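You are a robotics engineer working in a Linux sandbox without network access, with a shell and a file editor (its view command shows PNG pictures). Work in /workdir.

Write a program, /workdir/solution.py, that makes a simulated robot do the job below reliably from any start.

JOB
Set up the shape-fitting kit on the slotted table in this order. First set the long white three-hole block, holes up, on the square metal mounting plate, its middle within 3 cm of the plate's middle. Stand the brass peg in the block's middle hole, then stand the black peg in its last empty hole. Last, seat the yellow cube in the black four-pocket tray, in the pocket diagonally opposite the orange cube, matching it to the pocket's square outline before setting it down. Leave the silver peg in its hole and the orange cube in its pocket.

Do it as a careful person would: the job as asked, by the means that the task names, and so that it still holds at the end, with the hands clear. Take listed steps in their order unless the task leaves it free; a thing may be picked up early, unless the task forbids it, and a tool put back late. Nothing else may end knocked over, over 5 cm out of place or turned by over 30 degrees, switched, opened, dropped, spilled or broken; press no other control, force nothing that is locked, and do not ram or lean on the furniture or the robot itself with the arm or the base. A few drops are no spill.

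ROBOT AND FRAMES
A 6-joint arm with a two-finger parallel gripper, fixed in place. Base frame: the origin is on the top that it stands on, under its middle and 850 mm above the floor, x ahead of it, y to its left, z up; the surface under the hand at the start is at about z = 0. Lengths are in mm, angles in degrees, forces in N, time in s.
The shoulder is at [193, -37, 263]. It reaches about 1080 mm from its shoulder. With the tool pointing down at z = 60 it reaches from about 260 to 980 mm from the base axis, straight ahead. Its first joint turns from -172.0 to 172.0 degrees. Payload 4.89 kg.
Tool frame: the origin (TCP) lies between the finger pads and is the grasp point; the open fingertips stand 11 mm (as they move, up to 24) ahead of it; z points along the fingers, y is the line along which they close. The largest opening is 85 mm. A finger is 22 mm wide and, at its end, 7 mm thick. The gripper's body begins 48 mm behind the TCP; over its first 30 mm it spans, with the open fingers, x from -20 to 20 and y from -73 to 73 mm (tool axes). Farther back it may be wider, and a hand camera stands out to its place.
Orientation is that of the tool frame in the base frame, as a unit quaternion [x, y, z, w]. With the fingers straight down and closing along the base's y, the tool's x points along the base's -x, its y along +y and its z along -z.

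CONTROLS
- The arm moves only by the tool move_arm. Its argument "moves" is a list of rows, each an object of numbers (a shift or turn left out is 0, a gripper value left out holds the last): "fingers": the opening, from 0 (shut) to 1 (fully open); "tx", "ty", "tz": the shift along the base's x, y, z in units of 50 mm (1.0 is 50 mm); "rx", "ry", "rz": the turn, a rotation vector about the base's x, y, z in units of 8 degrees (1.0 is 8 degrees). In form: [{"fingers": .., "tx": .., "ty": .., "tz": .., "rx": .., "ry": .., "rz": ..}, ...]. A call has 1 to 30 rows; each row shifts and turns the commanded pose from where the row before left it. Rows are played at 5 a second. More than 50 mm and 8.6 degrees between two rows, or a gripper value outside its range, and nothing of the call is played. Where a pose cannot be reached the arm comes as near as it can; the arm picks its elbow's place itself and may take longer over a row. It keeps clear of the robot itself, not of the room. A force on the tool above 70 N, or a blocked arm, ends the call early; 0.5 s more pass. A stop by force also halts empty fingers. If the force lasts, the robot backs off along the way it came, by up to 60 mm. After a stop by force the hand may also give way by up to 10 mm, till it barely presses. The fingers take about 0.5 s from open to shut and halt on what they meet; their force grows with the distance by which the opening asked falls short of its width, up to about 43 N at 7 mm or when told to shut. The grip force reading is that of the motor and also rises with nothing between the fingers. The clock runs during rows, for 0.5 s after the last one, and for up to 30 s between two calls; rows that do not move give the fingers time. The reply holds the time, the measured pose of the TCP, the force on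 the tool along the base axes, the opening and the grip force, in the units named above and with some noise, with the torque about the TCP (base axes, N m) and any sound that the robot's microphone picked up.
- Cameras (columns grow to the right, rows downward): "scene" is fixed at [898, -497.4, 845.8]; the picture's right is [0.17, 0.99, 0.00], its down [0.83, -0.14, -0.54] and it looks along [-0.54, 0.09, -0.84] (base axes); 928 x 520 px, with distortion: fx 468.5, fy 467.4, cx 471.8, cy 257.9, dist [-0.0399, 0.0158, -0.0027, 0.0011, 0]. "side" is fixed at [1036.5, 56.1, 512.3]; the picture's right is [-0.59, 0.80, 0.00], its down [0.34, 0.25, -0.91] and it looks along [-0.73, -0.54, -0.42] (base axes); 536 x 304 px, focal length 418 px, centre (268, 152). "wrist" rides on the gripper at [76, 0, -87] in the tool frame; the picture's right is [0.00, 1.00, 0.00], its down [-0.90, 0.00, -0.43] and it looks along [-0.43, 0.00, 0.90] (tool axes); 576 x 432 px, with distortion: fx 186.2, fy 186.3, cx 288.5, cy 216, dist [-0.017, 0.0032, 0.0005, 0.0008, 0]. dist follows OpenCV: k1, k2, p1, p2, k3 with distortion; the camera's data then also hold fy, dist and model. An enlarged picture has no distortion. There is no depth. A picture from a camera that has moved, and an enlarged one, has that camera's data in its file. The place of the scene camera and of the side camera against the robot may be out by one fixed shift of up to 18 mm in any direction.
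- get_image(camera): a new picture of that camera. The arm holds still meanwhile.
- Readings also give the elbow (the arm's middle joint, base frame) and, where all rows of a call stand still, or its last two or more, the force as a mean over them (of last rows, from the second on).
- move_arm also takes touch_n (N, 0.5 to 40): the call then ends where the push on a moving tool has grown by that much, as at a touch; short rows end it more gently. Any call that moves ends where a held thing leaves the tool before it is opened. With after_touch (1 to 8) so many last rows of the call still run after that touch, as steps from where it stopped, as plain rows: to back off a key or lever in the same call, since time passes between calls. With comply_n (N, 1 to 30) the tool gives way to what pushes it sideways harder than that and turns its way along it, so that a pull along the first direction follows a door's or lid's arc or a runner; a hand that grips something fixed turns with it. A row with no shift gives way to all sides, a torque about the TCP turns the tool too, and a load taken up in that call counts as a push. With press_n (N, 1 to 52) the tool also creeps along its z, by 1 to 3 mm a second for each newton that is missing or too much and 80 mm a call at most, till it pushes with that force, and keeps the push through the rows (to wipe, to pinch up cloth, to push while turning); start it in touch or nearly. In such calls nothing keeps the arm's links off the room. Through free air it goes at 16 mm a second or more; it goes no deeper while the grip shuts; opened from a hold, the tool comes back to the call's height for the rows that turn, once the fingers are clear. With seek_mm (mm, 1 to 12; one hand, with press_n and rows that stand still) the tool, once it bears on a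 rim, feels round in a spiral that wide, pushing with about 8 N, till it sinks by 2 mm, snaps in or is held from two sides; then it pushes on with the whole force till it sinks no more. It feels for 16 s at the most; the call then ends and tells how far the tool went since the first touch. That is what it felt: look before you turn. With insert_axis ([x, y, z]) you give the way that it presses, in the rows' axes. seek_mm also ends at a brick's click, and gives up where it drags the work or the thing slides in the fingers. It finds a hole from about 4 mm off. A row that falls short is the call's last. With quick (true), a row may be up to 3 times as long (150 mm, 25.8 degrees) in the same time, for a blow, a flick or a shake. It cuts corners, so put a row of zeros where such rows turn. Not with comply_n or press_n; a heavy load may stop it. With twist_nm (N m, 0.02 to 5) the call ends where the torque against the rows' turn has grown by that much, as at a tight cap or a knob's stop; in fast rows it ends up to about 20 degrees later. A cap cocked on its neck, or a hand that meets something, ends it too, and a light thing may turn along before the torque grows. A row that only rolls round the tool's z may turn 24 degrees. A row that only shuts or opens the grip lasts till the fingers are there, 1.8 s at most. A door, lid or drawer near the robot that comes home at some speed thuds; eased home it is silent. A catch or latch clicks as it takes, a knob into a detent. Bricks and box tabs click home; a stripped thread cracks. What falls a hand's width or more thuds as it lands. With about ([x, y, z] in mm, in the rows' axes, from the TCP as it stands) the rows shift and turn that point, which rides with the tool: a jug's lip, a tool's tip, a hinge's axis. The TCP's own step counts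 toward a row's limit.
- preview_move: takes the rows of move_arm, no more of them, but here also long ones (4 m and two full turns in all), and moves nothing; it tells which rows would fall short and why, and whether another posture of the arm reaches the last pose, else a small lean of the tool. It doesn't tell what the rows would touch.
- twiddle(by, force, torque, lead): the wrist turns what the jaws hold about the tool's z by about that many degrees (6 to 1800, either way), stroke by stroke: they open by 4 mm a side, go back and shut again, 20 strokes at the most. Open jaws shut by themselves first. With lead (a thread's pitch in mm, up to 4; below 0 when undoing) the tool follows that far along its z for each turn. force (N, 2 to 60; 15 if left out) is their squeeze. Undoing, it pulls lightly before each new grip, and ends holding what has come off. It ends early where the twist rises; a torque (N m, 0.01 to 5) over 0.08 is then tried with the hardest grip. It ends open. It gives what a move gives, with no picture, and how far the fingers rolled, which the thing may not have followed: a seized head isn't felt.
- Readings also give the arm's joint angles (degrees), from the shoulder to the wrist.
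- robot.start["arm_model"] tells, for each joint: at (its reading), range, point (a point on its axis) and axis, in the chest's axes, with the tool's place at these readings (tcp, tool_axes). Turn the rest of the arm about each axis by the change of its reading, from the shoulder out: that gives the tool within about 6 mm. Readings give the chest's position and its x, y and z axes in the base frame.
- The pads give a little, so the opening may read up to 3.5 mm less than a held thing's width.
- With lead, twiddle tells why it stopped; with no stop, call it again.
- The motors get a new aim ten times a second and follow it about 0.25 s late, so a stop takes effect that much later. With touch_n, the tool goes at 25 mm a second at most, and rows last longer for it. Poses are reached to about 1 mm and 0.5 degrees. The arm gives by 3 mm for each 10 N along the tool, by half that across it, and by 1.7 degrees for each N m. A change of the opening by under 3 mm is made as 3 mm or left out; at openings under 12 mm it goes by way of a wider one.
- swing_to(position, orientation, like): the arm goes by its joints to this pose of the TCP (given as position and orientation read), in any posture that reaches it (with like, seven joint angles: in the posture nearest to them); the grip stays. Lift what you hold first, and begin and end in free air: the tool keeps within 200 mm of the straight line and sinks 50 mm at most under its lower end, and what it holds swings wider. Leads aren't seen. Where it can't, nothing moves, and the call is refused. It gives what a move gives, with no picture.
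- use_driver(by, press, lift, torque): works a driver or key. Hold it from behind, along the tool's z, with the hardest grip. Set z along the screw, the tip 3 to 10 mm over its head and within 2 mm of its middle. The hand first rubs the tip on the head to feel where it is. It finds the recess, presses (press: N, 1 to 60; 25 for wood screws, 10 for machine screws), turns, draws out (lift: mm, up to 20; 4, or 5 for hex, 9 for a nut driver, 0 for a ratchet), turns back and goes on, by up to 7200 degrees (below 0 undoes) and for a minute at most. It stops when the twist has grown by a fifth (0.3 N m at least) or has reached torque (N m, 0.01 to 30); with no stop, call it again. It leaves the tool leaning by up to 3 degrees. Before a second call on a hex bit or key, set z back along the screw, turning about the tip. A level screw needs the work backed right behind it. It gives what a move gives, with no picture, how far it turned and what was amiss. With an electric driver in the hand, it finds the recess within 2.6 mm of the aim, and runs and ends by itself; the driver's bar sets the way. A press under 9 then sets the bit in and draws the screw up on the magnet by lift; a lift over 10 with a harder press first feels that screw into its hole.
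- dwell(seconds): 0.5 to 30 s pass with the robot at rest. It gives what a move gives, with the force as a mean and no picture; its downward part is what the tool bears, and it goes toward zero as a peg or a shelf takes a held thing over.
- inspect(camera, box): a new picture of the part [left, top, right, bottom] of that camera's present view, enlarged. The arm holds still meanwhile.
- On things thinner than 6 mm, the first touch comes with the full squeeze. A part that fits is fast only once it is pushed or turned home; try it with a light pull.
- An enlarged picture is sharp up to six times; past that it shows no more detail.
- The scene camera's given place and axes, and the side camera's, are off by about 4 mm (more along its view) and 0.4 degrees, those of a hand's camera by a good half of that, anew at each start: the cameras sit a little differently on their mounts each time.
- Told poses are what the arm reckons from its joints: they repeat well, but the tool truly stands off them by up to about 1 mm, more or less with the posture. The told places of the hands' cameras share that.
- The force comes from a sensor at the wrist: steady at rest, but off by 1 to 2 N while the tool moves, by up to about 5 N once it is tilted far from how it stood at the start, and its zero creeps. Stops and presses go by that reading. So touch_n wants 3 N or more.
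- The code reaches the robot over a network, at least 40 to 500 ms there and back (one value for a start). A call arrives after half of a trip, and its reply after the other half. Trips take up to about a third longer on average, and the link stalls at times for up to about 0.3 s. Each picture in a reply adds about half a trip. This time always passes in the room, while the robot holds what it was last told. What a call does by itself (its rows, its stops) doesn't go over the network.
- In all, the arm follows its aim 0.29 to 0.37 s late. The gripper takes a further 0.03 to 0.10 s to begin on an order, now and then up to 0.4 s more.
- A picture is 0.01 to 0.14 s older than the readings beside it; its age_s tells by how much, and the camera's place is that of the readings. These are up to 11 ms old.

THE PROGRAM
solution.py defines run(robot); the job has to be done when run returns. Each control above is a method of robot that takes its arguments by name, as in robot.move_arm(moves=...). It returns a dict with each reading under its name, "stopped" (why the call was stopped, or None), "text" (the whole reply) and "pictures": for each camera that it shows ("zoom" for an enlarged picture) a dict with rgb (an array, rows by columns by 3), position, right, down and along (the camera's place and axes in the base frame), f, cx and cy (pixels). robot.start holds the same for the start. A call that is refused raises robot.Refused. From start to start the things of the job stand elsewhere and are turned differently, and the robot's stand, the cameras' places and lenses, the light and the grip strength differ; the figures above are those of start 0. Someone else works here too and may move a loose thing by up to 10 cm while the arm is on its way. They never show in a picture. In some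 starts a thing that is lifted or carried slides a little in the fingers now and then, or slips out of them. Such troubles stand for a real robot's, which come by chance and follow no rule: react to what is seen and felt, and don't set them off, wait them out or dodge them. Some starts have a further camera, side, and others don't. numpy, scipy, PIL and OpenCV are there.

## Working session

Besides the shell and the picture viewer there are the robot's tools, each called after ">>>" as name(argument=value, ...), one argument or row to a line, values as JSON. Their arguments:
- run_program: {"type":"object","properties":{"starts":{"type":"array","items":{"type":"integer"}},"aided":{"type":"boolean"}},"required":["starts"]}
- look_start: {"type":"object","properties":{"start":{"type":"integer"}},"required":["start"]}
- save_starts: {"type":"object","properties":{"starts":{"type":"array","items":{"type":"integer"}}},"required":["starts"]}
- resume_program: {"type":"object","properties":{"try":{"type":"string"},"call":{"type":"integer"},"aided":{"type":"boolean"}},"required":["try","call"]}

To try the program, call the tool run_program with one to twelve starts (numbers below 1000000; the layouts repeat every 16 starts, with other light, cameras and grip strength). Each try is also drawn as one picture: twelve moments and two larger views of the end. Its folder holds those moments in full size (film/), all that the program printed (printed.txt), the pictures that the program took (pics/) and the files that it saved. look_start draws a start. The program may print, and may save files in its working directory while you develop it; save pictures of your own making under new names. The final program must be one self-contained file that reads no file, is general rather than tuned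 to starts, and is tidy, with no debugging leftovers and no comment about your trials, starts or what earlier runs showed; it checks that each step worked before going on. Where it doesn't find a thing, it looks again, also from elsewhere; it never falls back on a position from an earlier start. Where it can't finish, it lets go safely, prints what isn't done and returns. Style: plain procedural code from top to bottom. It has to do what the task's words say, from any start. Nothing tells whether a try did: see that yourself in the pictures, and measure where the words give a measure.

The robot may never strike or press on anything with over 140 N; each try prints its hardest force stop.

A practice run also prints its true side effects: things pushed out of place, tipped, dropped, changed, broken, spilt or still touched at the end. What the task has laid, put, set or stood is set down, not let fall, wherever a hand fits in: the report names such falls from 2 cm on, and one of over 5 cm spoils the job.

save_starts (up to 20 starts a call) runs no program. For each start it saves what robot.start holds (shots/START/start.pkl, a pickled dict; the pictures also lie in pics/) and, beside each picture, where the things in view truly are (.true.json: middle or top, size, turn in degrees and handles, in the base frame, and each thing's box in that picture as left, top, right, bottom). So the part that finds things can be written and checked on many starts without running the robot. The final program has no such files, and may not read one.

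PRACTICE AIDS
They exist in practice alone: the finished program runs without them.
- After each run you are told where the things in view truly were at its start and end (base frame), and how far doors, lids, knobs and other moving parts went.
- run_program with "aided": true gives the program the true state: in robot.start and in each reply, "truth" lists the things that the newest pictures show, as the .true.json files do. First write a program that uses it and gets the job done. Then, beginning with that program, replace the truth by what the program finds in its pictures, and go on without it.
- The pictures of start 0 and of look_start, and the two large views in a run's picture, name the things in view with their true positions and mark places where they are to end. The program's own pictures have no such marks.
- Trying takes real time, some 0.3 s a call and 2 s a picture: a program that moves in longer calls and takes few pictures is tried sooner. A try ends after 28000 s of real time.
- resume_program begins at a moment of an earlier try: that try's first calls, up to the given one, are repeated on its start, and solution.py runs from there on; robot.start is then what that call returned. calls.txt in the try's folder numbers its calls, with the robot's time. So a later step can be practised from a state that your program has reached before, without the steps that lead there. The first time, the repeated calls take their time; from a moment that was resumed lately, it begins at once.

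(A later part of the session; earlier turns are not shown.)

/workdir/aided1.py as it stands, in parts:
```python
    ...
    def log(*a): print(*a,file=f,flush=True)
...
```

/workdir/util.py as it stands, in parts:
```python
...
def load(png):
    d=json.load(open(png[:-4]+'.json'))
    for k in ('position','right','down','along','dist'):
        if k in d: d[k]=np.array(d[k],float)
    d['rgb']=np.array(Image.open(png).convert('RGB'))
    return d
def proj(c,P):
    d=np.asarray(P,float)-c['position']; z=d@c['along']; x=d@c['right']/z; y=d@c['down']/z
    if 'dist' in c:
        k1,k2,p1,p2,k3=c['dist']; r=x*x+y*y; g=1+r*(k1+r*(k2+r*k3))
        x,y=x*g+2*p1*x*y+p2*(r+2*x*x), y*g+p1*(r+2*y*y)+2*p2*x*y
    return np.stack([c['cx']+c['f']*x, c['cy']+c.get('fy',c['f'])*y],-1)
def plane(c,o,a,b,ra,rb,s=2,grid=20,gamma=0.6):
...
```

View /workdir/pics/a.png

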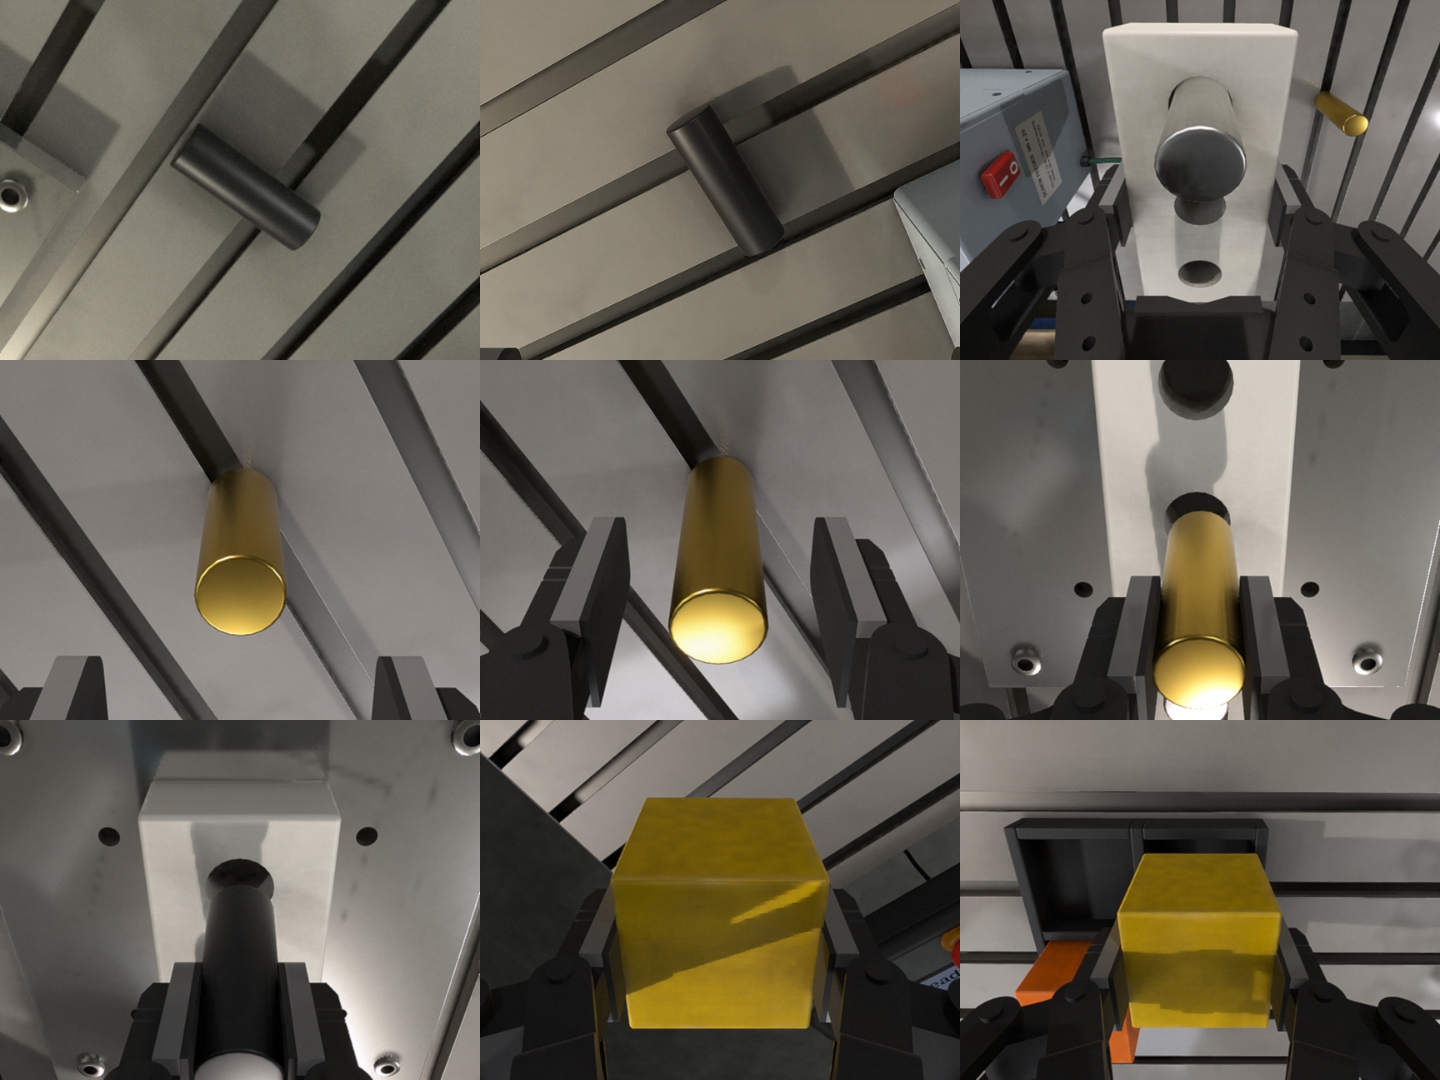

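```bash
cd /workdir; python3 -c "
from util import *
P='runs/002_start0/pics/'
a=plane(load(P+'012_zoom.png'),[215,-551,15],[0,1,0],[1,0,0],(-110,110),(-110,110),s=2.7,grid=20)
b=plane(load(P+'035_zoom.png'),[545,-550,18],[0,1,0],[1,0,0],(-74,74),(-74,74),s=4,grid=10,gamma=.5)
S=pickle.load(open('runs/006_start1/shots.pkl','rb'))
V=[s['cam'] for s in S if s['tag']=='survey']
V.sort(key=lambda c:np.hypot(*(c['position'][:2]-[640,-171])))
c=plane(V[0],[653,-171,150],[0,1,0],[1,0,0],(-148,148),(-148,148),s=2,grid=20,gamma=.8)
Image.fromarray(np.hstack([cv2.resize(i,(594,594)) for i in (a,b,c)])).save('pics/a.png')
print(V[0]['position'],[ (t['c'],t.get('size')) for n,t in S[-1]['truth'].items() if n in ('screw feeder','cube pallet')])
import json
print([t for t in json.load(open('shots/3/pics/000_wrist.true.json'))['things'] if t['name']=='screw feeder'])
"
```

```text
[ 661.  -240.3  369.2] [(array([ 545., -550.,    9.]), [124.0, 124.0, 18.0]), (array([ 670., -171.,   75.]), [119.0, 209.0, 149.0])]
[{'name': 'screw feeder', 'centre': [595.0, 353.0, 75.0], 'size': [119.0, 209.0, 149.0], 'yaw': 135.0, 'tilt': 0, 'foot_top_z': [0.0, 149.0], 'box': [225, 191, 345, 316]}]
```

View /workdir/pics/a.png

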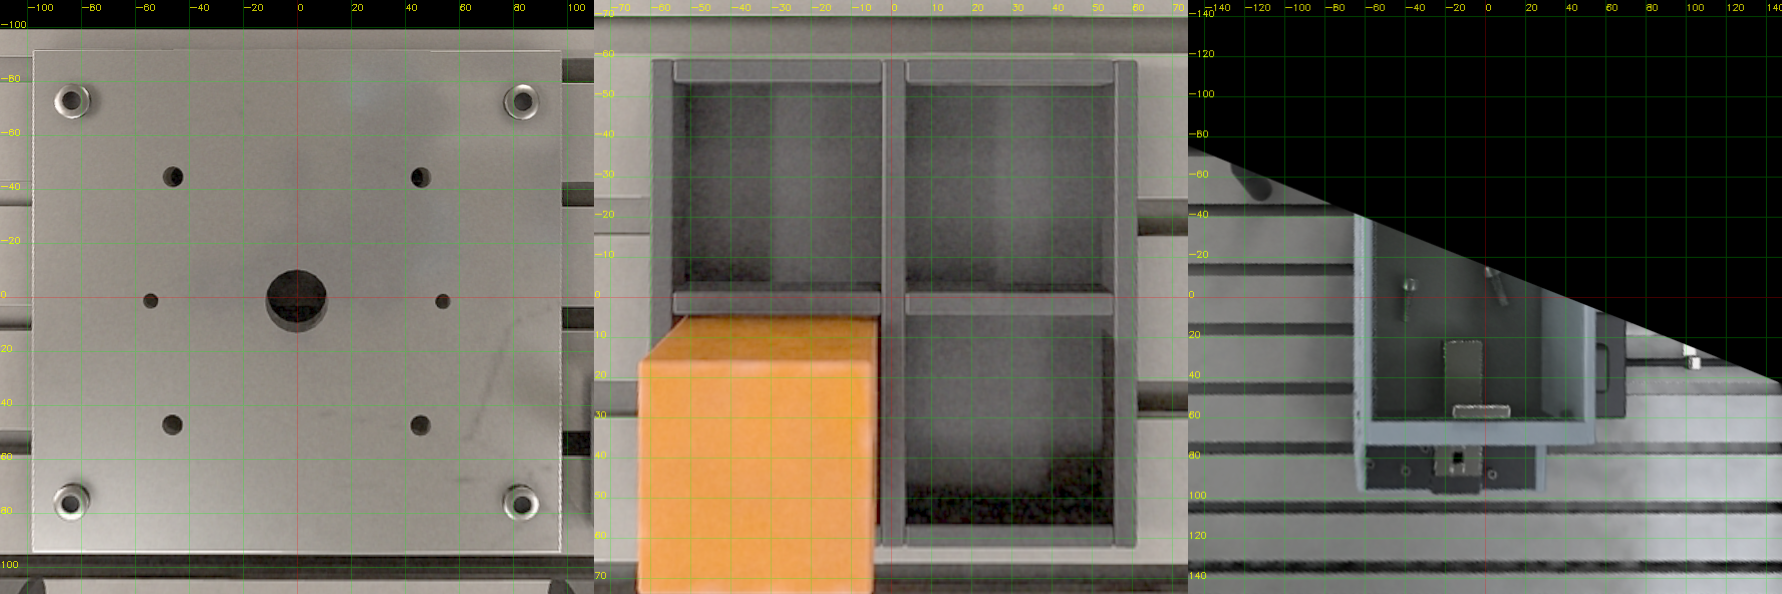

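```bash
cd /workdir
python3 -c "
from util import *
import collections
st=collections.defaultdict(list)
for d in sorted(glob.glob('runs/00[56]*/shots.pkl')):
    S=pickle.load(open(d,'rb')); V=[s for s in S if s['tag']=='survey']; T=V[-1]['truth']
    for s in V:
        c=s['cam']; hsv=cv2.cvtColor(c['rgb'].astype(np.float32)/255,cv2.COLOR_RGB2HSV); L=c['rgb'].mean(2); ref=np.percentile(L[:240],75)
        for n,dz in [('yellow cube',25),('orange cube',25),('red cube',25),('brass peg',30),('brass peg',0),('plastic peg',30),('plastic peg',0),('cube pallet',9),('mounting plate',0),('blue cube',25),('white cube',25),('peg block',15)]:
            if n not in T: continue
            p=T[n]['c']+[0,0,dz]
            if n=='peg block': a=np.radians(T[n]['yaw']); p=p+22*np.array([np.cos(a),np.sin(a),0])
            if (p-c['position'])@c['along']<100 or np.hypot(*(p-c['position'])[:2])>330: continue
            u,v=proj(c,p).astype(int)
            if 0<u<575 and 0<v<238: st[n+str(dz)].append([*hsv[v,u],L[v,u]/ref,ref])
for n,a in st.items():
    a=np.array(a); a[:,0]=(a[:,0]+60)%360-60; q=np.percentile(a,[0,5,50,95,100],axis=0); print(n.ljust(16),len(a),'H',q[:,0].round(),'S',q[:,1].round(2),'rel',q[:,3].round(2))
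"
```

```text
mounting plate0  45 H [  0.   0.  36.  74. 180.] S [0.1  0.14 0.36 0.96 1.  ] rel [0.   0.01 0.07 0.22 0.31]
peg block15      45 H [ 27.  32.  45.  99. 120.] S [0.02 0.03 0.1  0.15 0.15] rel [0.99 1.02 1.17 1.36 1.5 ]
brass peg30      51 H [39. 40. 43. 47. 57.] S [0.26 0.61 0.71 0.78 0.79] rel [0.28 0.33 0.48 1.26 1.51]
brass peg0       52 H [38. 39. 41. 45. 47.] S [0.56 0.6  0.71 0.8  0.83] rel [0.3  0.36 0.49 0.62 0.71]
yellow cube25    29 H [44. 45. 47. 49. 54.] S [0.66 0.77 0.84 0.88 0.89] rel [0.85 0.92 1.01 1.13 1.15]
plastic peg30    47 H [-60. -14.  40. 224. 240.] S [0.02 0.02 0.07 0.13 0.14] rel [0.19 0.24 0.32 0.49 0.68]
plastic peg0     49 H [-60. -26.  34. 140. 270.] S [0.   0.04 0.12 0.19 0.23] rel [0.15 0.17 0.25 0.31 0.34]
orange cube25    42 H [22. 23. 25. 27. 29.] S [0.75 0.78 0.85 0.87 0.87] rel [0.73 0.79 0.87 0.95 0.99]
cube pallet9     49 H [-40. -22.  24. 108. 240.] S [0.   0.03 0.1  0.84 0.89] rel [0.24 0.28 0.35 0.89 0.92]
red cube25       18 H [ 5.  5.  8. 17. 27.] S [0.24 0.25 0.68 0.72 0.73] rel [0.26 0.27 0.96 1.   1.03]
blue cube25      31 H [220. 221. 222. 227. 227.] S [0.53 0.58 0.76 0.81 0.82] rel [0.64 0.64 0.71 0.84 0.86]
white cube25     8 H [27. 28. 34. 60. 60.] S [0.05 0.07 0.15 0.2  0.2 ] rel [1.42 1.42 1.51 1.61 1.62]
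```

```bash
mkdir -p /workdir/src; cd /workdir; cat > src/a_model.py <<'EOF'
"""Set up the shape-fitting kit: block onto the plate, brass peg, black peg, yellow cube.

Everything is found with the wrist camera, by matching edge models of the parts to its pictures.
Lengths are in mm and angles in degrees. A hand pose is [x, y, z, yaw, tilt]: the fingers always
close along a level line, and tilt leans them about that line.
"""
import cv2
import numpy as np
from scipy.spatial.transform import Rotation

X, Y, Z = np.eye(3)

# The parts: their shape, size, edge rounding and colour.
PARTS = {
    "plate": dict(shape="plate", size=(200, 190, 15), round=0.0, colour=None),
    "block": dict(shape="block", size=(140, 60, 30), round=1.5, colour="white"),
    "tray": dict(shape="tray", size=(124, 124, 18), round=0.3, colour="black"),
    "feeder": dict(shape="feeder", size=(146, 119, 149), round=0.0, colour=None),
    "yellow cube": dict(shape="cube", size=(50, 50, 50), round=1.5, colour="yellow"),
    "orange cube": dict(shape="cube", size=(50, 50, 50), round=1.5, colour="orange"),
    "spare cube": dict(shape="cube", size=(50, 50, 50), round=1.5, colour=None),
    "brass peg": dict(shape="peg", size=(20, 20, 60), round=0.8, colour="yellow"),
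    "black peg": dict(shape="peg", size=(20, 20, 60), round=0.8, colour="black"),
    "silver peg": dict(shape="peg", size=(20, 20, 60), round=0.8, colour=None),
}
# Where things sit in their holder, from its middle. The block's +x end and the tray's
# (+x, +y) pocket are the ones to be filled.
SEATS = {
    "block": ("plate", (0, 0, 22.5)),
    "silver peg": ("block", (-45, 0, 20)),
    "brass peg": ("block", (0, 0, 20)),
    "black peg": ("block", (45, 0, 20)),
    "orange cube": ("tray", (-29.5, -29.5, 20)),
    "yellow cube": ("tray", (29.5, 29.5, 20)),
}
PLATE_HOLES = [(0, 0, 12), (55, 0, 3), (-55, 0, 3)] + [(x, y, 4) for x in (-47, 47) for y in (-47, 47)]
PLATE_SCREWS = [(x, y) for x in (-85, 85) for y in (-75, 75)]

# The robot: where its first two joints cross, its links, and the slab that it stands on.
SHOULDER = np.array([60.0, 0.0, 263.0])
TOOL_LENGTH, WRIST_LENGTH, WRIST_OFFSET, ARM_REACH = 242.0, 100.0, 133.3, 808.0
BASE_RANGE, ROLL_LIMIT = (-108.0, 165.0), 165.0
SLAB = (np.array([18.0, -50.0, 50.0]), np.eye(3), np.array([140.0, 175.0, 50.0]))


# ---------------------------------------------------------------- geometry

def wrap(angle, period=360.0):
    return (angle + period / 2) % period - period / 2


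def heading(angle):
    return np.array([np.cos(np.radians(angle)), np.sin(np.radians(angle)), 0.0])


def angle_of(vector):
    return np.degrees(np.arctan2(vector[1], vector[0]))


def unit(vectors):
    return vectors / np.maximum(np.linalg.norm(vectors, axis=-1, keepdims=True), 1e-9)


def turn(yaw, pitch=0.0):
    return Rotation.from_euler("ZY", [yaw, pitch], degrees=True).as_matrix()


def tool_axes(pose):
    return turn(pose[3], 180.0 - pose[4])


def thing_at(name, centre, axes):
    return dict(name=name, centre=np.array(centre, float), axes=axes, score=0.0)


def seated(name, holder):
    """The part as it stands in its seat in that holder."""
    return thing_at(name, holder["centre"] + holder["axes"] @ SEATS[name][1], holder["axes"])


def box_of(thing):
    return thing["centre"], thing["axes"], np.array(PARTS[thing["name"]]["size"]) / 2


def finger_tip(gap):
    """How far the fingertips stand ahead of the grasp point at this opening."""
    return np.sqrt(57.0 ** 2 - (gap / 2 - 6) ** 2) - 33.0


def gripper_spans(gap):
    """The gripper as boxes in the tool frame: (low corner, high corner), the camera last."""
    tip, inner = finger_tip(gap), gap / 2
    side = [((-11, inner, tip - 8), (11, inner + 7, tip)),
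            ((-11, inner, tip - 34), (11, inner + 14, tip - 8)),
            ((-19, inner, tip - 44), (19, inner + 16, tip - 34)),
            ((-19, inner / 2, -100), (19, min(inner + 40, 75), tip - 44))]
    spans = [(np.array(low) * (1, sign, 1), np.array(high) * (1, sign, 1)) for low, high in side for sign in (1, -1)]
    return spans + [(np.array(low), np.array(high)) for low, high in (
        ((-20, -68, -100), (20, 68, -62)), ((-20, -35, -62), (20, 35, -48)), ((-38, -38, -200), (38, 38, -95)),
        ((-57, -18, -130), (-38, 18, -82)), ((38, -18, -135), (100, 18, -80)))]


def gripper_boxes(position, axes, gap):
    return [(position + axes @ (low + high) / 2, axes, abs(high - low) / 2) for low, high in gripper_spans(gap)]


def box_distance(points, box):
    """Distance from each point to a box; below zero inside it."""
    beyond = abs((points - box[0]) @ box[1]) - box[2]
    return np.linalg.norm(np.maximum(beyond, 0), axis=-1) + np.minimum(beyond.max(-1), 0)


def hidden(points, eye, boxes):
    """Which points lie behind one of the boxes, seen from the eye."""
    covered = np.zeros(len(points), bool)
    for centre, axes, half in boxes:
        start, way = (eye - centre) @ axes, (points - eye) @ axes + 1e-9
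        first, second = (-half - start) / way, (half - start) / way
        enter, leave = np.minimum(first, second).max(1), np.maximum(first, second).min(1)
        covered |= (enter < leave) & (enter < 0.99) & (leave > 0)
    return covered


# ---------------------------------------------------------------- edge models
# An edge sample is four rows: its place, its direction and the normals of its two faces.

def straight_edge(start, end, first, second, step):
    start, end = np.array(start, float), np.array(end, float)
    count = max(2, int(np.linalg.norm(end - start) / step))
    return [(start + (end - start) * share, unit(end - start), first, second)
            for share in (np.arange(count) + 1.0) / (count + 1)]


def round_edge(centre, radius, face, outward, step):
    count = max(8, int(2 * np.pi * radius / step))
    return [(np.array(centre) + radius * heading(a), heading(a + 90), face, outward * heading(a))
            for a in np.arange(count) * 360.0 / count]


def box_edges(half, step):
    edges = []
    for along, first, second in ((X, Y, Z), (Y, X, Z), (Z, X, Y)):
        for a in (first, -first):
            for b in (second, -second):
                edges += straight_edge(half * (a + b - along), half * (a + b + along), a, b, step)
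    return edges


def pocket_edges(centre, half, step):
    edges = []
    for out, along in ((X, Y), (-X, Y), (Y, X), (-Y, X)):
        edges += straight_edge(centre + half * (out - along), centre + half * (out + along), Z, Z, step)
    return edges


def edge_model(part):
    """Edge samples of a part in its own frame, each with the radius that it is rounded by."""
    half = np.array(part["size"]) / 2
    core, top, inner = half - part["round"], half[2] * Z, []
    if part["shape"] == "peg":
        outer = round_edge(core[2] * Z, core[0], Z, 1, 1.5) + round_edge(-core[2] * Z, core[0], -Z, 1, 1.5)
    else:
        outer = box_edges(core, 2.5 if part["shape"] == "cube" else 5.0)
    if part["shape"] in ("plate", "tray", "feeder"):
        outer = [edge for edge in outer if edge[3][2] > 0.5]
    if part["shape"] == "plate":
        for x, y, radius in PLATE_HOLES:
            inner += round_edge(top + (x, y, 0), radius, Z, 0, 1.5)
    if part["shape"] == "block":
        for x in (-45, 0, 45):
            inner += round_edge(top + x * X, 11, Z, 0, 1.5)
    if part["shape"] == "tray":
        for x in (-29.5, 29.5):
            for y in (-29.5, 29.5):
                inner += pocket_edges(top + (x, y, 0), 26.5, 7.0)
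    return np.array(outer + inner), np.array([part["round"]] * len(outer) + [0.0] * len(inner))


EDGE_MODELS = {name: edge_model(part) for name, part in PARTS.items()}


def outline(thing, eye):
    """Points and directions of the thing's edges that face the eye."""
    edges, rounding = EDGE_MODELS[thing["name"]]
    part = PARTS[thing["name"]]
    eye = (eye - thing["centre"]) @ thing["axes"]
    points, directions, first, second = edges.transpose(1, 0, 2)
    sees_first, sees_second = [((eye - points) * face).sum(1) > 0 for face in (first, second)]
    between, across = unit(first + second), unit(np.cross(directions, eye - points))
    across *= np.sign((across * between).sum(1, keepdims=True))
    points = points + rounding[:, None] * np.where((sees_first & sees_second)[:, None], between, across)
    points, directions = points[sees_first | sees_second], directions[sees_first | sees_second]
    radius, away = part["size"][0] / 2, np.hypot(eye[0], eye[1])
    if part["shape"] == "peg" and away > 1.5 * radius:
        spread = np.degrees(np.arccos(radius / away))
        count = int(np.interp(away / np.linalg.norm(eye), (0, 0.6), (4, 28)))
        for sign in (1, -1):
            flank = radius * heading(angle_of(eye) + sign * spread) + np.linspace(-28, 28, count)[:, None] * Z
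            points, directions = np.vstack([points, flank]), np.vstack([directions, np.tile(Z, (count, 1))])
    return thing["centre"] + points @ thing["axes"].T, directions @ thing["axes"].T


EOF
cat > src/b_vision.py <<'EOF'
# ---------------------------------------------------------------- pictures

def make_view(picture, reading, correction):
    """A picture with its camera, corrected by the calibration, and what the gripper hides in it."""
    image = cv2.GaussianBlur(picture["rgb"].astype(np.float32), (0, 0), 0.7)
    hue, saturation, _ = cv2.split(cv2.cvtColor(image / 255, cv2.COLOR_RGB2HSV))
    light = image.mean(2)
    light = light / max(np.percentile(light, 80), 1.0)
    vivid, pale = np.interp(saturation, (0.33, 0.5), (0, 1)), np.interp(saturation, (0.35, 0.55), (1, 0))
    colours = dict(yellow=vivid * np.interp(hue, (31, 36, 62, 72), (0, 1, 1, 0)),
                   orange=vivid * np.interp(hue, (13, 18, 31, 36), (0, 1, 1, 0)),
                   black=pale * np.interp(light, (0.38, 0.6), (1, 0)),
                   white=pale * np.interp(light, (0.55, 0.85), (0, 1)))
    hand = np.array(reading["position"], float), Rotation.from_quat(reading["orientation"]).as_matrix()
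    view = dict(image=image, colours={name: layer.astype(np.float32) for name, layer in colours.items()},
                eye=np.array(picture["position"], float),
                axes=unit(np.array([picture["right"], picture["down"], picture["along"]], float)),
                focal=np.array([picture["f"], picture.get("fy", picture["f"])]),
                middle=np.array([picture["cx"], picture["cy"]]) - 0.5,
                distortion=picture.get("dist", (0, 0, 0, 0, 0)),
                covers=gripper_boxes(*hand, reading["finger_gap"])[:-1])
    return shifted_view(view, correction)


def shifted_view(view, change):
    """The view with its camera shifted and turned, both along the camera's own axes."""
    return dict(view, eye=view["eye"] + change[:3] @ view["axes"],
                axes=Rotation.from_rotvec(change[3:]).as_matrix().T @ view["axes"])


def project(view, points):
    local = (points - view["eye"]) @ view["axes"].T
    depth = np.maximum(local[..., 2], 1.0)
    x, y = np.clip(local[..., 0] / depth, -3, 3), np.clip(local[..., 1] / depth, -3, 3)
    k1, k2, p1, p2, k3 = view["distortion"]
    r2 = x * x + y * y
    gain = 1 + r2 * (k1 + r2 * (k2 + r2 * k3))
    bent = np.stack([x * gain + 2 * p1 * x * y + p2 * (r2 + 2 * x * x),
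                     y * gain + 2 * p2 * x * y + p1 * (r2 + 2 * y * y)], -1)
    return view["middle"] + view["focal"] * bent


def in_picture(view, pixels, margin=3):
    return ((pixels > margin) & (pixels < np.array(view["image"].shape[1::-1]) - 1 - margin)).all(-1)


def sample(image, pixels):
    return cv2.remap(image, pixels.astype(np.float32), None, cv2.INTER_LINEAR, borderMode=cv2.BORDER_REPLICATE)


# ---------------------------------------------------------------- fitting a part to pictures

def match_edges(view, thing, reach, covers):
    """For each visible model edge point: how far off the picture's edge is, in mm across it.

    Returns the points, the directions in space that those distances are measured along, the
    distances, the size of a pixel there, and whether an edge was found at all.
    """
    points, directions = outline(thing, view["eye"])
    keep = in_picture(view, project(view, points)) & ~hidden(points, view["eye"], view["covers"] + covers)
    points, directions = points[keep], directions[keep]
    if len(points) < 6:
        return np.zeros((0, 3)), np.zeros((0, 3)), np.zeros(0), np.zeros(0), np.zeros(0, bool)
    across = unit(np.cross(directions, points - view["eye"]))
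    pixels = project(view, points)
    along = unit(project(view, points + 0.5 * directions) - pixels)
    normal = along[:, ::-1] * (1, -1)
    per_mm = ((project(view, points + 0.5 * across) - pixels) * normal).sum(1) * 2
    normal, pixel = normal * np.sign(per_mm)[:, None], 1 / np.maximum(abs(per_mm), 1e-3)
    span = max(2.0, reach / np.median(pixel))
    steps = np.arange(-int(span) - 2, int(span) + 3)
    line = pixels[:, None] + steps[:, None] * normal[:, None]
    before, at, after = [sample(view["image"], line + side * along[:, None]) for side in (-1, 0, 1)]
    profile = (before + at + after) / 3
    slope = np.linalg.norm(profile[:, 2:] - profile[:, :-2], axis=2)
    sideways = np.linalg.norm(after - before, axis=2)[:, 1:-1]
    contrast = slope / (np.linalg.norm(profile[:, 1:-1], axis=2) + 60)
    peak = (slope[:, 1:-1] >= slope[:, 2:]) & (slope[:, 1:-1] > slope[:, :-2])
    peak &= (contrast[:, 1:-1] > 0.035) & (sideways[:, 1:-1] < 0.5 * slope[:, 1:-1])
    merit = peak * np.sqrt(np.minimum(contrast[:, 1:-1], 0.4)) * np.exp(-(steps[2:-2] / span) ** 2)
    rows, best = np.arange(len(points)), merit.argmax(1)
    left, centre, right = [slope[rows, best + k] for k in range(3)]
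    fine = np.clip(0.5 * (right - left) / np.maximum(2 * centre - left - right, 1e-6), -0.5, 0.5)
    return points, across, (steps[best + 2] + fine) * pixel, pixel, merit[rows, best] > 0


def fit(thing, views, freedom, frame=np.eye(3), covers=(), reach=6.0, calibrate=False):
    """Move the thing till its edges lie on those of the pictures, and score the match from 0 to 1.

    freedom gives how far it may be expected to shift along and turn about each axis of the frame.
    With calibrate, the camera's place on the hand is fitted too and returned as "correction".
    """
    spread = np.r_[freedom[:3], np.radians(freedom[3:]), np.r_[[4.0] * 3, [0.008] * 3] * calibrate] + 1e-6
    total = np.zeros(12)
    for window in reach * np.array([1, 0.7, 0.5, 0.3, 0.2, 0.15, 0.1]):
        rows, errors, pixels = [], [], []
        for view in views:
            view = shifted_view(view, total[6:])
            points, across, error, pixel, found = match_edges(view, thing, max(window, 1.0), list(covers))
            rows.append(np.hstack([across @ frame, np.cross(points - thing["centre"], across) @ frame,
                                   -across @ view["axes"].T,
                                   -np.cross(points - view["eye"], across) @ view["axes"].T])[found])
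            errors.append(error[found])
            pixels.append(pixel[found])
        rows, errors, pixels = np.vstack(rows), np.concatenate(errors), np.concatenate(pixels)
        change, noise = np.zeros(12), np.maximum(0.6, 1.5 * pixels)
        for width in (0.8, 0.5, 0.3, 0.2):
            misfit = (errors - rows @ change) / np.maximum(width * window, 0.6 * noise)
            weighted = rows.T / (1 + misfit ** 2) ** 2 / noise ** 2
            change = np.linalg.solve(weighted @ rows + np.diag(spread ** -2), weighted @ errors - total / spread ** 2)
        total += change
        thing = dict(thing, centre=thing["centre"] + frame @ change[:3],
                     axes=Rotation.from_rotvec(frame @ change[3:6]).as_matrix() @ thing["axes"])
    views = [shifted_view(view, total[6:]) for view in views]
    return dict(thing, score=match_score(thing, views, covers), correction=total[6:])


def match_score(thing, views, covers=()):
    """The share of the thing's visible edges that the pictures show, less if its colour is wrong."""
    hits, tints, part = [], [], PARTS[thing["name"]]
    spots = np.array([(x, y, z) for x in (-0.3, 0.3) for y in (-0.35, 0.35) for z in (0, 0.4)]) * part["size"]
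    spots = thing["centre"] + spots * (0.5 if part["shape"] == "peg" else 1) @ thing["axes"].T
    for view in views:
        _, _, error, pixel, found = match_edges(view, thing, 1.0, list(covers))
        hits += list(found & (abs(error) < np.maximum(0.7, pixel)))
        shown = in_picture(view, project(view, spots)) & ~hidden(spots, view["eye"], view["covers"] + list(covers))
        if part["colour"] and shown.any():
            tints += list(sample(view["colours"][part["colour"]], project(view, spots[shown])[None])[0])
    tint = min(1.0, np.mean(tints) / 0.6) if tints else 1.0
    return sum(hits) / max(len(hits), 0.25 * len(EDGE_MODELS[thing["name"]][0])) * tint


# ---------------------------------------------------------------- searching the table

def top_view(views, corner, shape, cell, height):
    """What the pictures agree on in a level plane: edge directions (as doubled angles) and colours."""
    grid = np.dstack([*np.meshgrid(*[corner[k] + cell * np.arange(shape[k]) for k in (0, 1)]),
                      np.full(shape[::-1], float(height))])
    sums, weights = {}, np.full(shape[::-1], 0.02, np.float32)
    for view in views:
        pixels, rays = project(view, grid), unit(grid - view["eye"])
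        above_fingers = rays @ view["axes"][1] < view.get("free_below", 0.13) * (rays @ view["axes"][2])
        weight = (in_picture(view, pixels) & above_fingers) * np.maximum(-rays[..., 2] - 0.4, 0) ** 2
        weight = weight.astype(np.float32)
        blur = 0.4 * cell * view["focal"][0] / (view["eye"][2] - height)
        flat = np.log(sample(cv2.GaussianBlur(view["image"], (0, 0), blur), pixels) + 25)
        dx, dy = cv2.Sobel(flat, cv2.CV_32F, 1, 0) / 8, cv2.Sobel(flat, cv2.CV_32F, 0, 1) / 8
        power = (dx * dx + dy * dy).sum(2) + 0.004
        layers = {name: sample(layer, pixels) for name, layer in view["colours"].items()}
        layers.update(cos=(dy * dy - dx * dx).sum(2) / power, sin=-2 * (dx * dy).sum(2) / power)
        sums = {name: sums.get(name, 0) + weight * layer for name, layer in layers.items()}
        weights += weight
    return {name: layer / weights for name, layer in sums.items()}


def template(name, axes, cell):
    """The part seen from straight above, as weights for the edge layers and the colour layer."""
    points, directions = outline(thing_at(name, (0, 0, 0), axes), 1e5 * Z)
    level = (abs(directions[:, 2]) < 0.5) & (points[:, 2] > -1)
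    points, directions = points[level], directions[level]
    radius = int(np.linalg.norm(points[:, :2], axis=1).max() / cell) + 6
    columns, rows = (np.round(points[:, :2] / cell).astype(int) + radius).T
    angles = 2 * np.arctan2(directions[:, 1], directions[:, 0])
    layers = np.zeros((2 * radius + 1, 2 * radius + 1, 3), np.float32)
    np.add.at(layers, (rows, columns), np.c_[np.cos(angles), np.sin(angles), 0 * angles] / len(points))
    inside = np.zeros(layers.shape[:2], np.uint8)
    cv2.fillConvexPoly(inside, cv2.convexHull(np.c_[columns, rows].astype(np.int32)), 1)
    around = cv2.dilate(inside, np.ones((9, 9), np.uint8)) - cv2.dilate(inside, np.ones((3, 3), np.uint8))
    layers[..., 2] = 0.6 * (inside / inside.sum() - around / around.sum())
    return layers


def resting_ways(name, floor, toppled):
    """How the part may rest on that floor: (height of its middle, height of its outline, its turns)."""
    part = PARTS[name]
    length = part["size"][2]
    period, step = dict(peg=(1, 1), cube=(90, 10), tray=(90, 5)).get(part["shape"], (180, 4))
    ways = [(floor + length / 2, floor + length, [turn(yaw) for yaw in range(0, period, step)])]
    if toppled and part["shape"] == "peg":
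        ways.append((floor + 10, floor + 10, [turn(yaw, 90) for yaw in range(0, 180, 10)]))
    return ways


def search(name, views, region, floors=(0,), toppled=False, tries=4, covers=(), maps=None):
    """Places in the region (low and high corner) where the pictures show the part, the best first."""
    cell, corner = 2.5, np.array(region[0][:2], float)
    shape = tuple(((np.array(region[1][:2]) - corner) / cell).astype(int))
    maps, found = {} if maps is None else maps, []
    for middle, height, turns in [way for floor in floors for way in resting_ways(name, floor, toppled)]:
        if height not in maps:
            maps[height] = top_view(views, corner, shape, cell, height)
        top = maps[height]
        layers = np.dstack([top["cos"], top["sin"], top.get(PARTS[name]["colour"], 0 * top["cos"])])
        scores = np.array([cv2.filter2D(layers[..., k], -1, weights[..., k], borderType=cv2.BORDER_CONSTANT)
                           for weights in (template(name, axes, cell) for axes in turns) for k in range(3)])
        scores = scores.reshape(len(turns), 3, *scores.shape[1:]).sum(1)
        best = scores.max(0)
        for _ in range(tries):
            row, column = np.unravel_index(best.argmax(), best.shape)
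            guess = thing_at(name, (*(corner + cell * np.array([column, row])), middle),
                             turns[scores[:, row, column].argmax()])
            near = sorted([view for view in views if faces(view, guess["centre"])],
                          key=lambda view: np.linalg.norm(view["eye"] - guess["centre"]))[:4]
            if near:
                found.append(dict(fit(guess, near, (8, 8, 0, 0, 0, 8), covers=covers), peak=best[row, column]))
            cv2.circle(best, (int(column), int(row)), int(25 / cell), -1.0, -1)
    return sorted(found, key=lambda thing: -thing["score"] - thing["peak"])


def faces(view, point):
    return in_picture(view, project(view, point)) and not hidden(point[None], view["eye"], view["covers"])[0]


EOF
cat > dev.py <<'EOF'
import pickle, glob, time, numpy as np, cv2
from PIL import Image
exec(open('/workdir/src/a_model.py').read()); exec(open('/workdir/src/b_vision.py').read())
TN={'plate':'mounting plate','block':'peg block','tray':'cube pallet','black peg':'plastic peg','silver peg':'aluminium peg','feeder':'screw feeder'}
def truth(T,n):
    t=T.get(TN.get(n,n))
    if t is None: return None
    c=t['c'].copy()
    if n=='plate': c[2]-=7.5
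    return thing_at(n,c,turn(t['yaw']))
def V(s,corr=np.zeros(6)): return make_view(s['cam'],s['reading'],corr)
def draw(view,things,covers=()):
    im=np.clip(255*(view['image']/255)**.8,0,255).astype(np.uint8).copy()
    for t in things:
        p,a,e,px,f=match_edges(view,t,1.0,list(covers))
        for q,ok in zip(project(view,p),f&(abs(e)<np.maximum(.7,px))): cv2.circle(im,(int(round(q[0])),int(round(q[1]))),1,(0,255,0) if ok else (255,0,0),-1)
    return im
def sheet(ims,out,cols=3,size=(576,432)):
    ims=[cv2.resize(i,size) for i in ims]; ims+=[0*ims[0]]*(-len(ims)%cols)
    Image.fromarray(np.vstack([np.hstack(ims[i:i+cols]) for i in range(0,len(ims),cols)])).save(out)
EOF
cat > t1.py <<'EOF'
from dev import *
import sys
for d in sorted(glob.glob('runs/00[56]*/shots.pkl'))[int(sys.argv[1])::2]:
    S=pickle.load(open(d,'rb')); SV=[s for s in S if s['tag']=='survey']; T=SV[-1]['truth']; views=[V(s) for s in SV]
    E=np.array([v['eye'] for v in views]); region=(E.min(0)-330,E.max(0)+400); maps={}; t0=time.time(); out=d.split('/')[1][4:].ljust(8)
    for n in ['plate','block','tray','yellow cube','brass peg','black peg','feeder']:
        f=search(n,views,region,maps=maps); t=truth(T,n)
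        e=np.linalg.norm(f[0]['centre']-t['centre']) if t else -1
        out+=' |%s e%.0f %.2f/%.2f (%.2f/%.2f)'%(n[:5],e,f[0]['score'],f[0]['peak'],f[1]['score'],f[1]['peak'])
    print(out,'%.0fs'%(time.time()-t0),flush=True)
EOF
export OMP_NUM_THREADS=1 OPENBLAS_NUM_THREADS=1; (python3 t1.py 0 > o0.txt 2>&1 & python3 t1.py 1 > o1.txt 2>&1; wait); cat o0.txt o1.txt | sed 's/0\.\([0-9]\)/.\1/g'
```

```text
start0   |plate e3 .55/.46 (.33/.26) |block e2 .55/.94 (.39/.55) |tray e4 .44/.77 (.36/.47) |yello e2 .61/1.05 (.00/.85) |brass e3 .41/.80 (.00/.42) |black e361 .23/.62 (.29/.55) |feede e25 .47/.69 (.48/.39) 65s
start1   |plate e4 .78/.54 (.32/.24) |block e3 .73/1.01 (.53/.64) |tray e3 .64/.84 (.52/.54) |yello e3 .78/1.18 (.00/.84) |brass e3 .60/.96 (.00/.45) |black e3 .77/.63 (.23/.54) |feede e28 .58/.73 (.33/.40) 71s
start11  |plate e3 .57/.44 (.32/.22) |block e3 .53/1.03 (.35/.60) |tray e3 .48/.80 (.44/.51) |yello e1 .61/1.01 (.00/.84) |brass e1 .37/.82 (.00/.52) |black e3 .46/.66 (.22/.55) |feede e24 .40/.69 (.37/.39) 68s
start13  |plate e3 .71/.53 (.33/.25) |block e2 .69/1.00 (.51/.66) |tray e3 .49/.85 (.36/.56) |yello e2 .79/.99 (.00/.86) |brass e2 .62/.95 (.00/.45) |black e2 .69/.72 (.16/.43) |feede e26 .59/.72 (.37/.40) 54s
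start4   |plate e4 .75/.64 (.31/.26) |block e3 .81/1.06 (.56/.60) |tray e2 .51/.79 (.39/.62) |yello e2 .75/1.18 (.00/.84) |brass e4 .62/.84 (.04/.61) |black e4 .81/.72 (.17/.62) |feede e11 .56/.46 (.31/.40) 54s
start6   |plate e3 .70/.48 (.26/.26) |block e4 .79/.98 (.49/.61) |tray e3 .65/.90 (.41/.70) |yello e3 .66/1.13 (.00/.82) |brass e4 .60/.92 (.00/.72) |black e3 .72/.88 (.02/.75) |feede e20 .53/.55 (.54/.52) 58s
start8   |plate e1 .86/.54 (.24/.23) |block e1 .83/.99 (.56/.63) |tray e1 .58/.90 (.45/.56) |yello e0 .74/1.17 (.00/.84) |brass e2 .54/.96 (.00/.54) |black e1 .70/.62 (.00/.53) |feede e13 .58/.71 (.51/.40) 60s
start3   |plate e2 .79/.57 (.33/.24) |block e2 .77/1.06 (.51/.60) |tray e2 .56/.89 (.46/.62) |yello e1 .77/.91 (.00/.80) |brass e3 .58/.93 (.09/.35) |black e2 .77/.65 (.12/.45) |feede e27 .62/.68 (.41/.47) 66s
start10  |plate e2 .66/.52 (.31/.25) |block e1 .72/.87 (.51/.59) |tray e1 .61/.86 (.38/.64) |yello e0 .76/1.21 (.00/.83) |brass e1 .66/.89 (.15/.53) |black e338 .04/.58 (.06/.55) |feede e691 .46/.39 (.35/.44) 71s
start12  |plate e1 .82/.61 (.29/.27) |block e2 .75/.84 (.45/.51) |tray e3 .51/.86 (.39/.63) |yello e1 .84/1.16 (.00/.86) |brass e2 .59/.76 (.00/.68) |black e2 .69/.77 (.24/.69) |feede e26 .51/.49 (.34/.47) 68s
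start2   |plate e5 .74/.56 (.37/.31) |block e4 .74/1.02 (.52/.64) |tray e4 .61/.90 (.35/.50) |yello e4 .81/1.21 (.00/.86) |brass e4 .58/.92 (.14/.57) |black e4 .72/.57 (.10/.58) |feede e13 .62/.55 (.46/.52) 56s
start5   |plate e5 .67/.47 (.32/.26) |block e5 .64/.88 (.47/.51) |tray e5 .56/.85 (.43/.59) |yello e5 .81/1.05 (.00/.86) |brass e4 .48/.78 (.13/.39) |black e5 .59/.46 (.16/.67) |feede e24 .61/.70 (.40/.40) 53s
start7   |plate e1 .36/.35 (.31/.24) |block e5 .43/.62 (.34/.40) |tray e3 .32/.70 (.26/.48) |yello e223 .00/.70 (.00/.61) |brass e5 .30/.57 (.00/.39) |black e573 .15/.66 (.22/.59) |feede e22 .51/.63 (.42/.41) 58s
start9   |plate e0 .64/.42 (.31/.26) |block e1 .74/1.00 (.55/.58) |tray e1 .48/.87 (.38/.66) |yello e1 .76/1.10 (.00/.84) |brass e2 .65/.87 (.00/.61) |black e1 .71/.72 (.07/.67) |feede e12 .39/.59 (.29/.49) 60s
```

```bash
cd /workdir
cat > t2.py <<'EOF'
from dev import *
ims=[]
for d in ['005_start0','006_start10','006_start7']:
    S=pickle.load(open(f'runs/{d}/shots.pkl','rb')); SV=[s for s in S if s['tag']=='survey']; T=SV[-1]['truth']; views=[V(s) for s in SV]
    E=np.array([v['eye'] for v in views]); region=(E.min(0)-330,E.max(0)+400); maps={}
    f=search('black peg',views,region,maps=maps); m=maps[60]
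    im=np.dstack([np.hypot(m['cos'],m['sin']),m['black'],m['yellow']]); im=(255*im.clip(0,1)).astype(np.uint8)
    for t in f: cv2.circle(im,tuple(((t['centre'][:2]-region[0][:2])/2.5).astype(int)),12,(255,255,0))
    cv2.circle(im,tuple(((truth(T,'black peg')['centre'][:2]-region[0][:2])/2.5).astype(int)),14,(255,255,255))
    ims.append(im)
sheet(ims,'pics/a.png',3,(600,640))
EOF
python3 t2.py
```

```text
(no output)
```

View /workdir/pics/a.png

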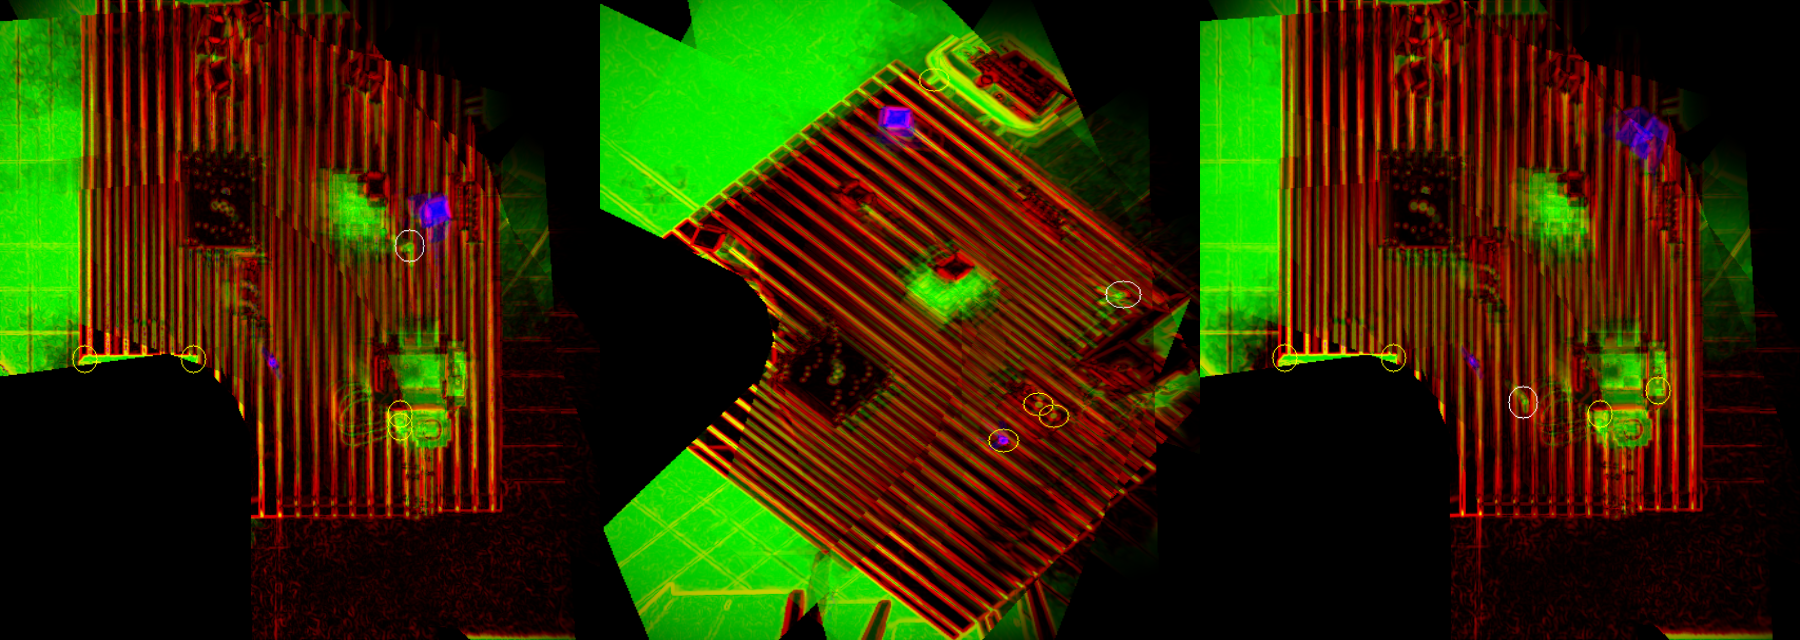

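```bash
cd /workdir; cat > t3.py <<'EOF'
from dev import *
import collections
G=collections.defaultdict(list); ims=[]
for d in sorted(glob.glob('runs/00[56]*/shots.pkl')):
    S=pickle.load(open(d,'rb')); P=[s for s in S if s['tag']=='plate']; T=P[-1]['truth']; views=[V(s) for s in P]
    if d.split('/')[1][9:] in ('2','4','6','12','9'): continue
    t=truth(T,'plate'); f=fit(t,views,(8,8,0,0,0,5),reach=8,calibrate=True); c=f['correction']
    print(d.split('/')[1],'score %.2f'%f['score'],(f['centre']-t['centre']).round(1),c[:3].round(1),np.degrees(c[3:]).round(2))
    for v in views:
        v=shifted_view(v,c); p,a,e,px,ok=match_edges(v,f,1.5,[]); L=(p-f['centre'])@f['axes']; A=a@f['axes']
        A2=A[:,:2]/(A[:,:2]**2).sum(1,keepdims=True)
        for l,aa,ee,o in zip(L,A2,e,ok):
            if not o: continue
            if abs(l[0])>99: G['ex'].append(np.sign(l[0])*aa[0]*ee)
            elif abs(l[1])>94: G['ey'].append(np.sign(l[1])*aa[1]*ee)
            else:
                h=min(PLATE_HOLES,key=lambda h:np.hypot(h[0]-l[0],h[1]-l[1])); n=aa/np.linalg.norm(aa); r=unit(l[:2]-h[:2])
                G['h%d'%h[2]].append([n[0]*np.sign(h[0]),n[1]*np.sign(h[1]),n@r,ee*np.linalg.norm(aa)])
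for k,a in G.items():
    a=np.array(a)
    print(k, np.median(a).round(2) if a.ndim==1 else np.linalg.lstsq(a[:,:3],a[:,3],rcond=None)[0].round(2))
from util import plane
for s in (0,9):
    c=pickle.load(open(f'shots/{s}/start.pkl','rb'))['pictures']['scene']
    y=90 if s==0 else 0; o=np.array([670,-171,0] if s==0 else [628,-670,0.])
    if s==0: ims.append(plane(c,o+[0,0,149],heading(y-90),heading(y),(-140,140),(-105,105),s=2,gamma=.8))
c=pickle.load(open(f'shots/13/start.pkl','rb'))['pictures']['scene']
ims.append(plane(c,[670,-121+60,0],[1,0,0],[0,0,-1],(-140,140),(-190,20),s=2,gamma=.8))
S=pickle.load(open('runs/005_start3/shots.pkl','rb')); C=[s['cam'] for s in S if s['tag']=='survey']
C.sort(key=lambda c:np.hypot(*(c['position'][:2]+60*c['down'][:2]-[595,353])))
ims.append(plane(C[0],[595,353,149],heading(45),heading(135),(-140,140),(-105,105),s=2,gamma=.8))
sheet(ims,'pics/a.png',3,(560,420))
EOF
python3 t3.py
```

```text
005_start0 score 0.91 [-0.5 -0.4 -0. ] [-0.8 -0.4 -4.4] [0.15 0.11 0.04]
005_start3 score 0.88 [ 0.3 -0.2 -0. ] [-0.4  0.8 -2. ] [ 0.05 -0.14 -0.06]
006_start1 score 0.90 [-1.7 -0.2 -0. ] [ 1.3  1.5 -2. ] [0.26 0.11 0.01]
006_start10 score 0.84 [-0.6  0.9  0. ] [ 1.1 -0.8  0.2] [ 0.07 -0.17 -0.09]
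006_start11 score 0.89 [ 0.  -0.1 -0. ] [ 1.4 -2.5 -4.8] [-0.32  0.17  0.06]
006_start13 score 0.91 [-0.3 -0.3 -0. ] [-4.3  2.  -3.7] [0.36 0.4  0.24]
006_start5 score 0.82 [-0.1 -0.2  0. ] [-1.2 -2.  -0.5] [0.33 0.03 0.02]
006_start7 score 0.44 [ 3.6 -0.4 -0. ] [-0.6  4.1 -6.5] [ 0.47 -0.13 -0.05]
006_start8 score 0.88 [-0.9 -0.2 -0. ] [ 0.7  1.7 -2.6] [-0.07 -0.06 -0.03]
ey -0.0
ex 0.04
h12 [ 0.    0.   -0.29]
h3 [ 0.17  0.   -0.32]
h4 [-0.16 -0.16 -0.33]
```

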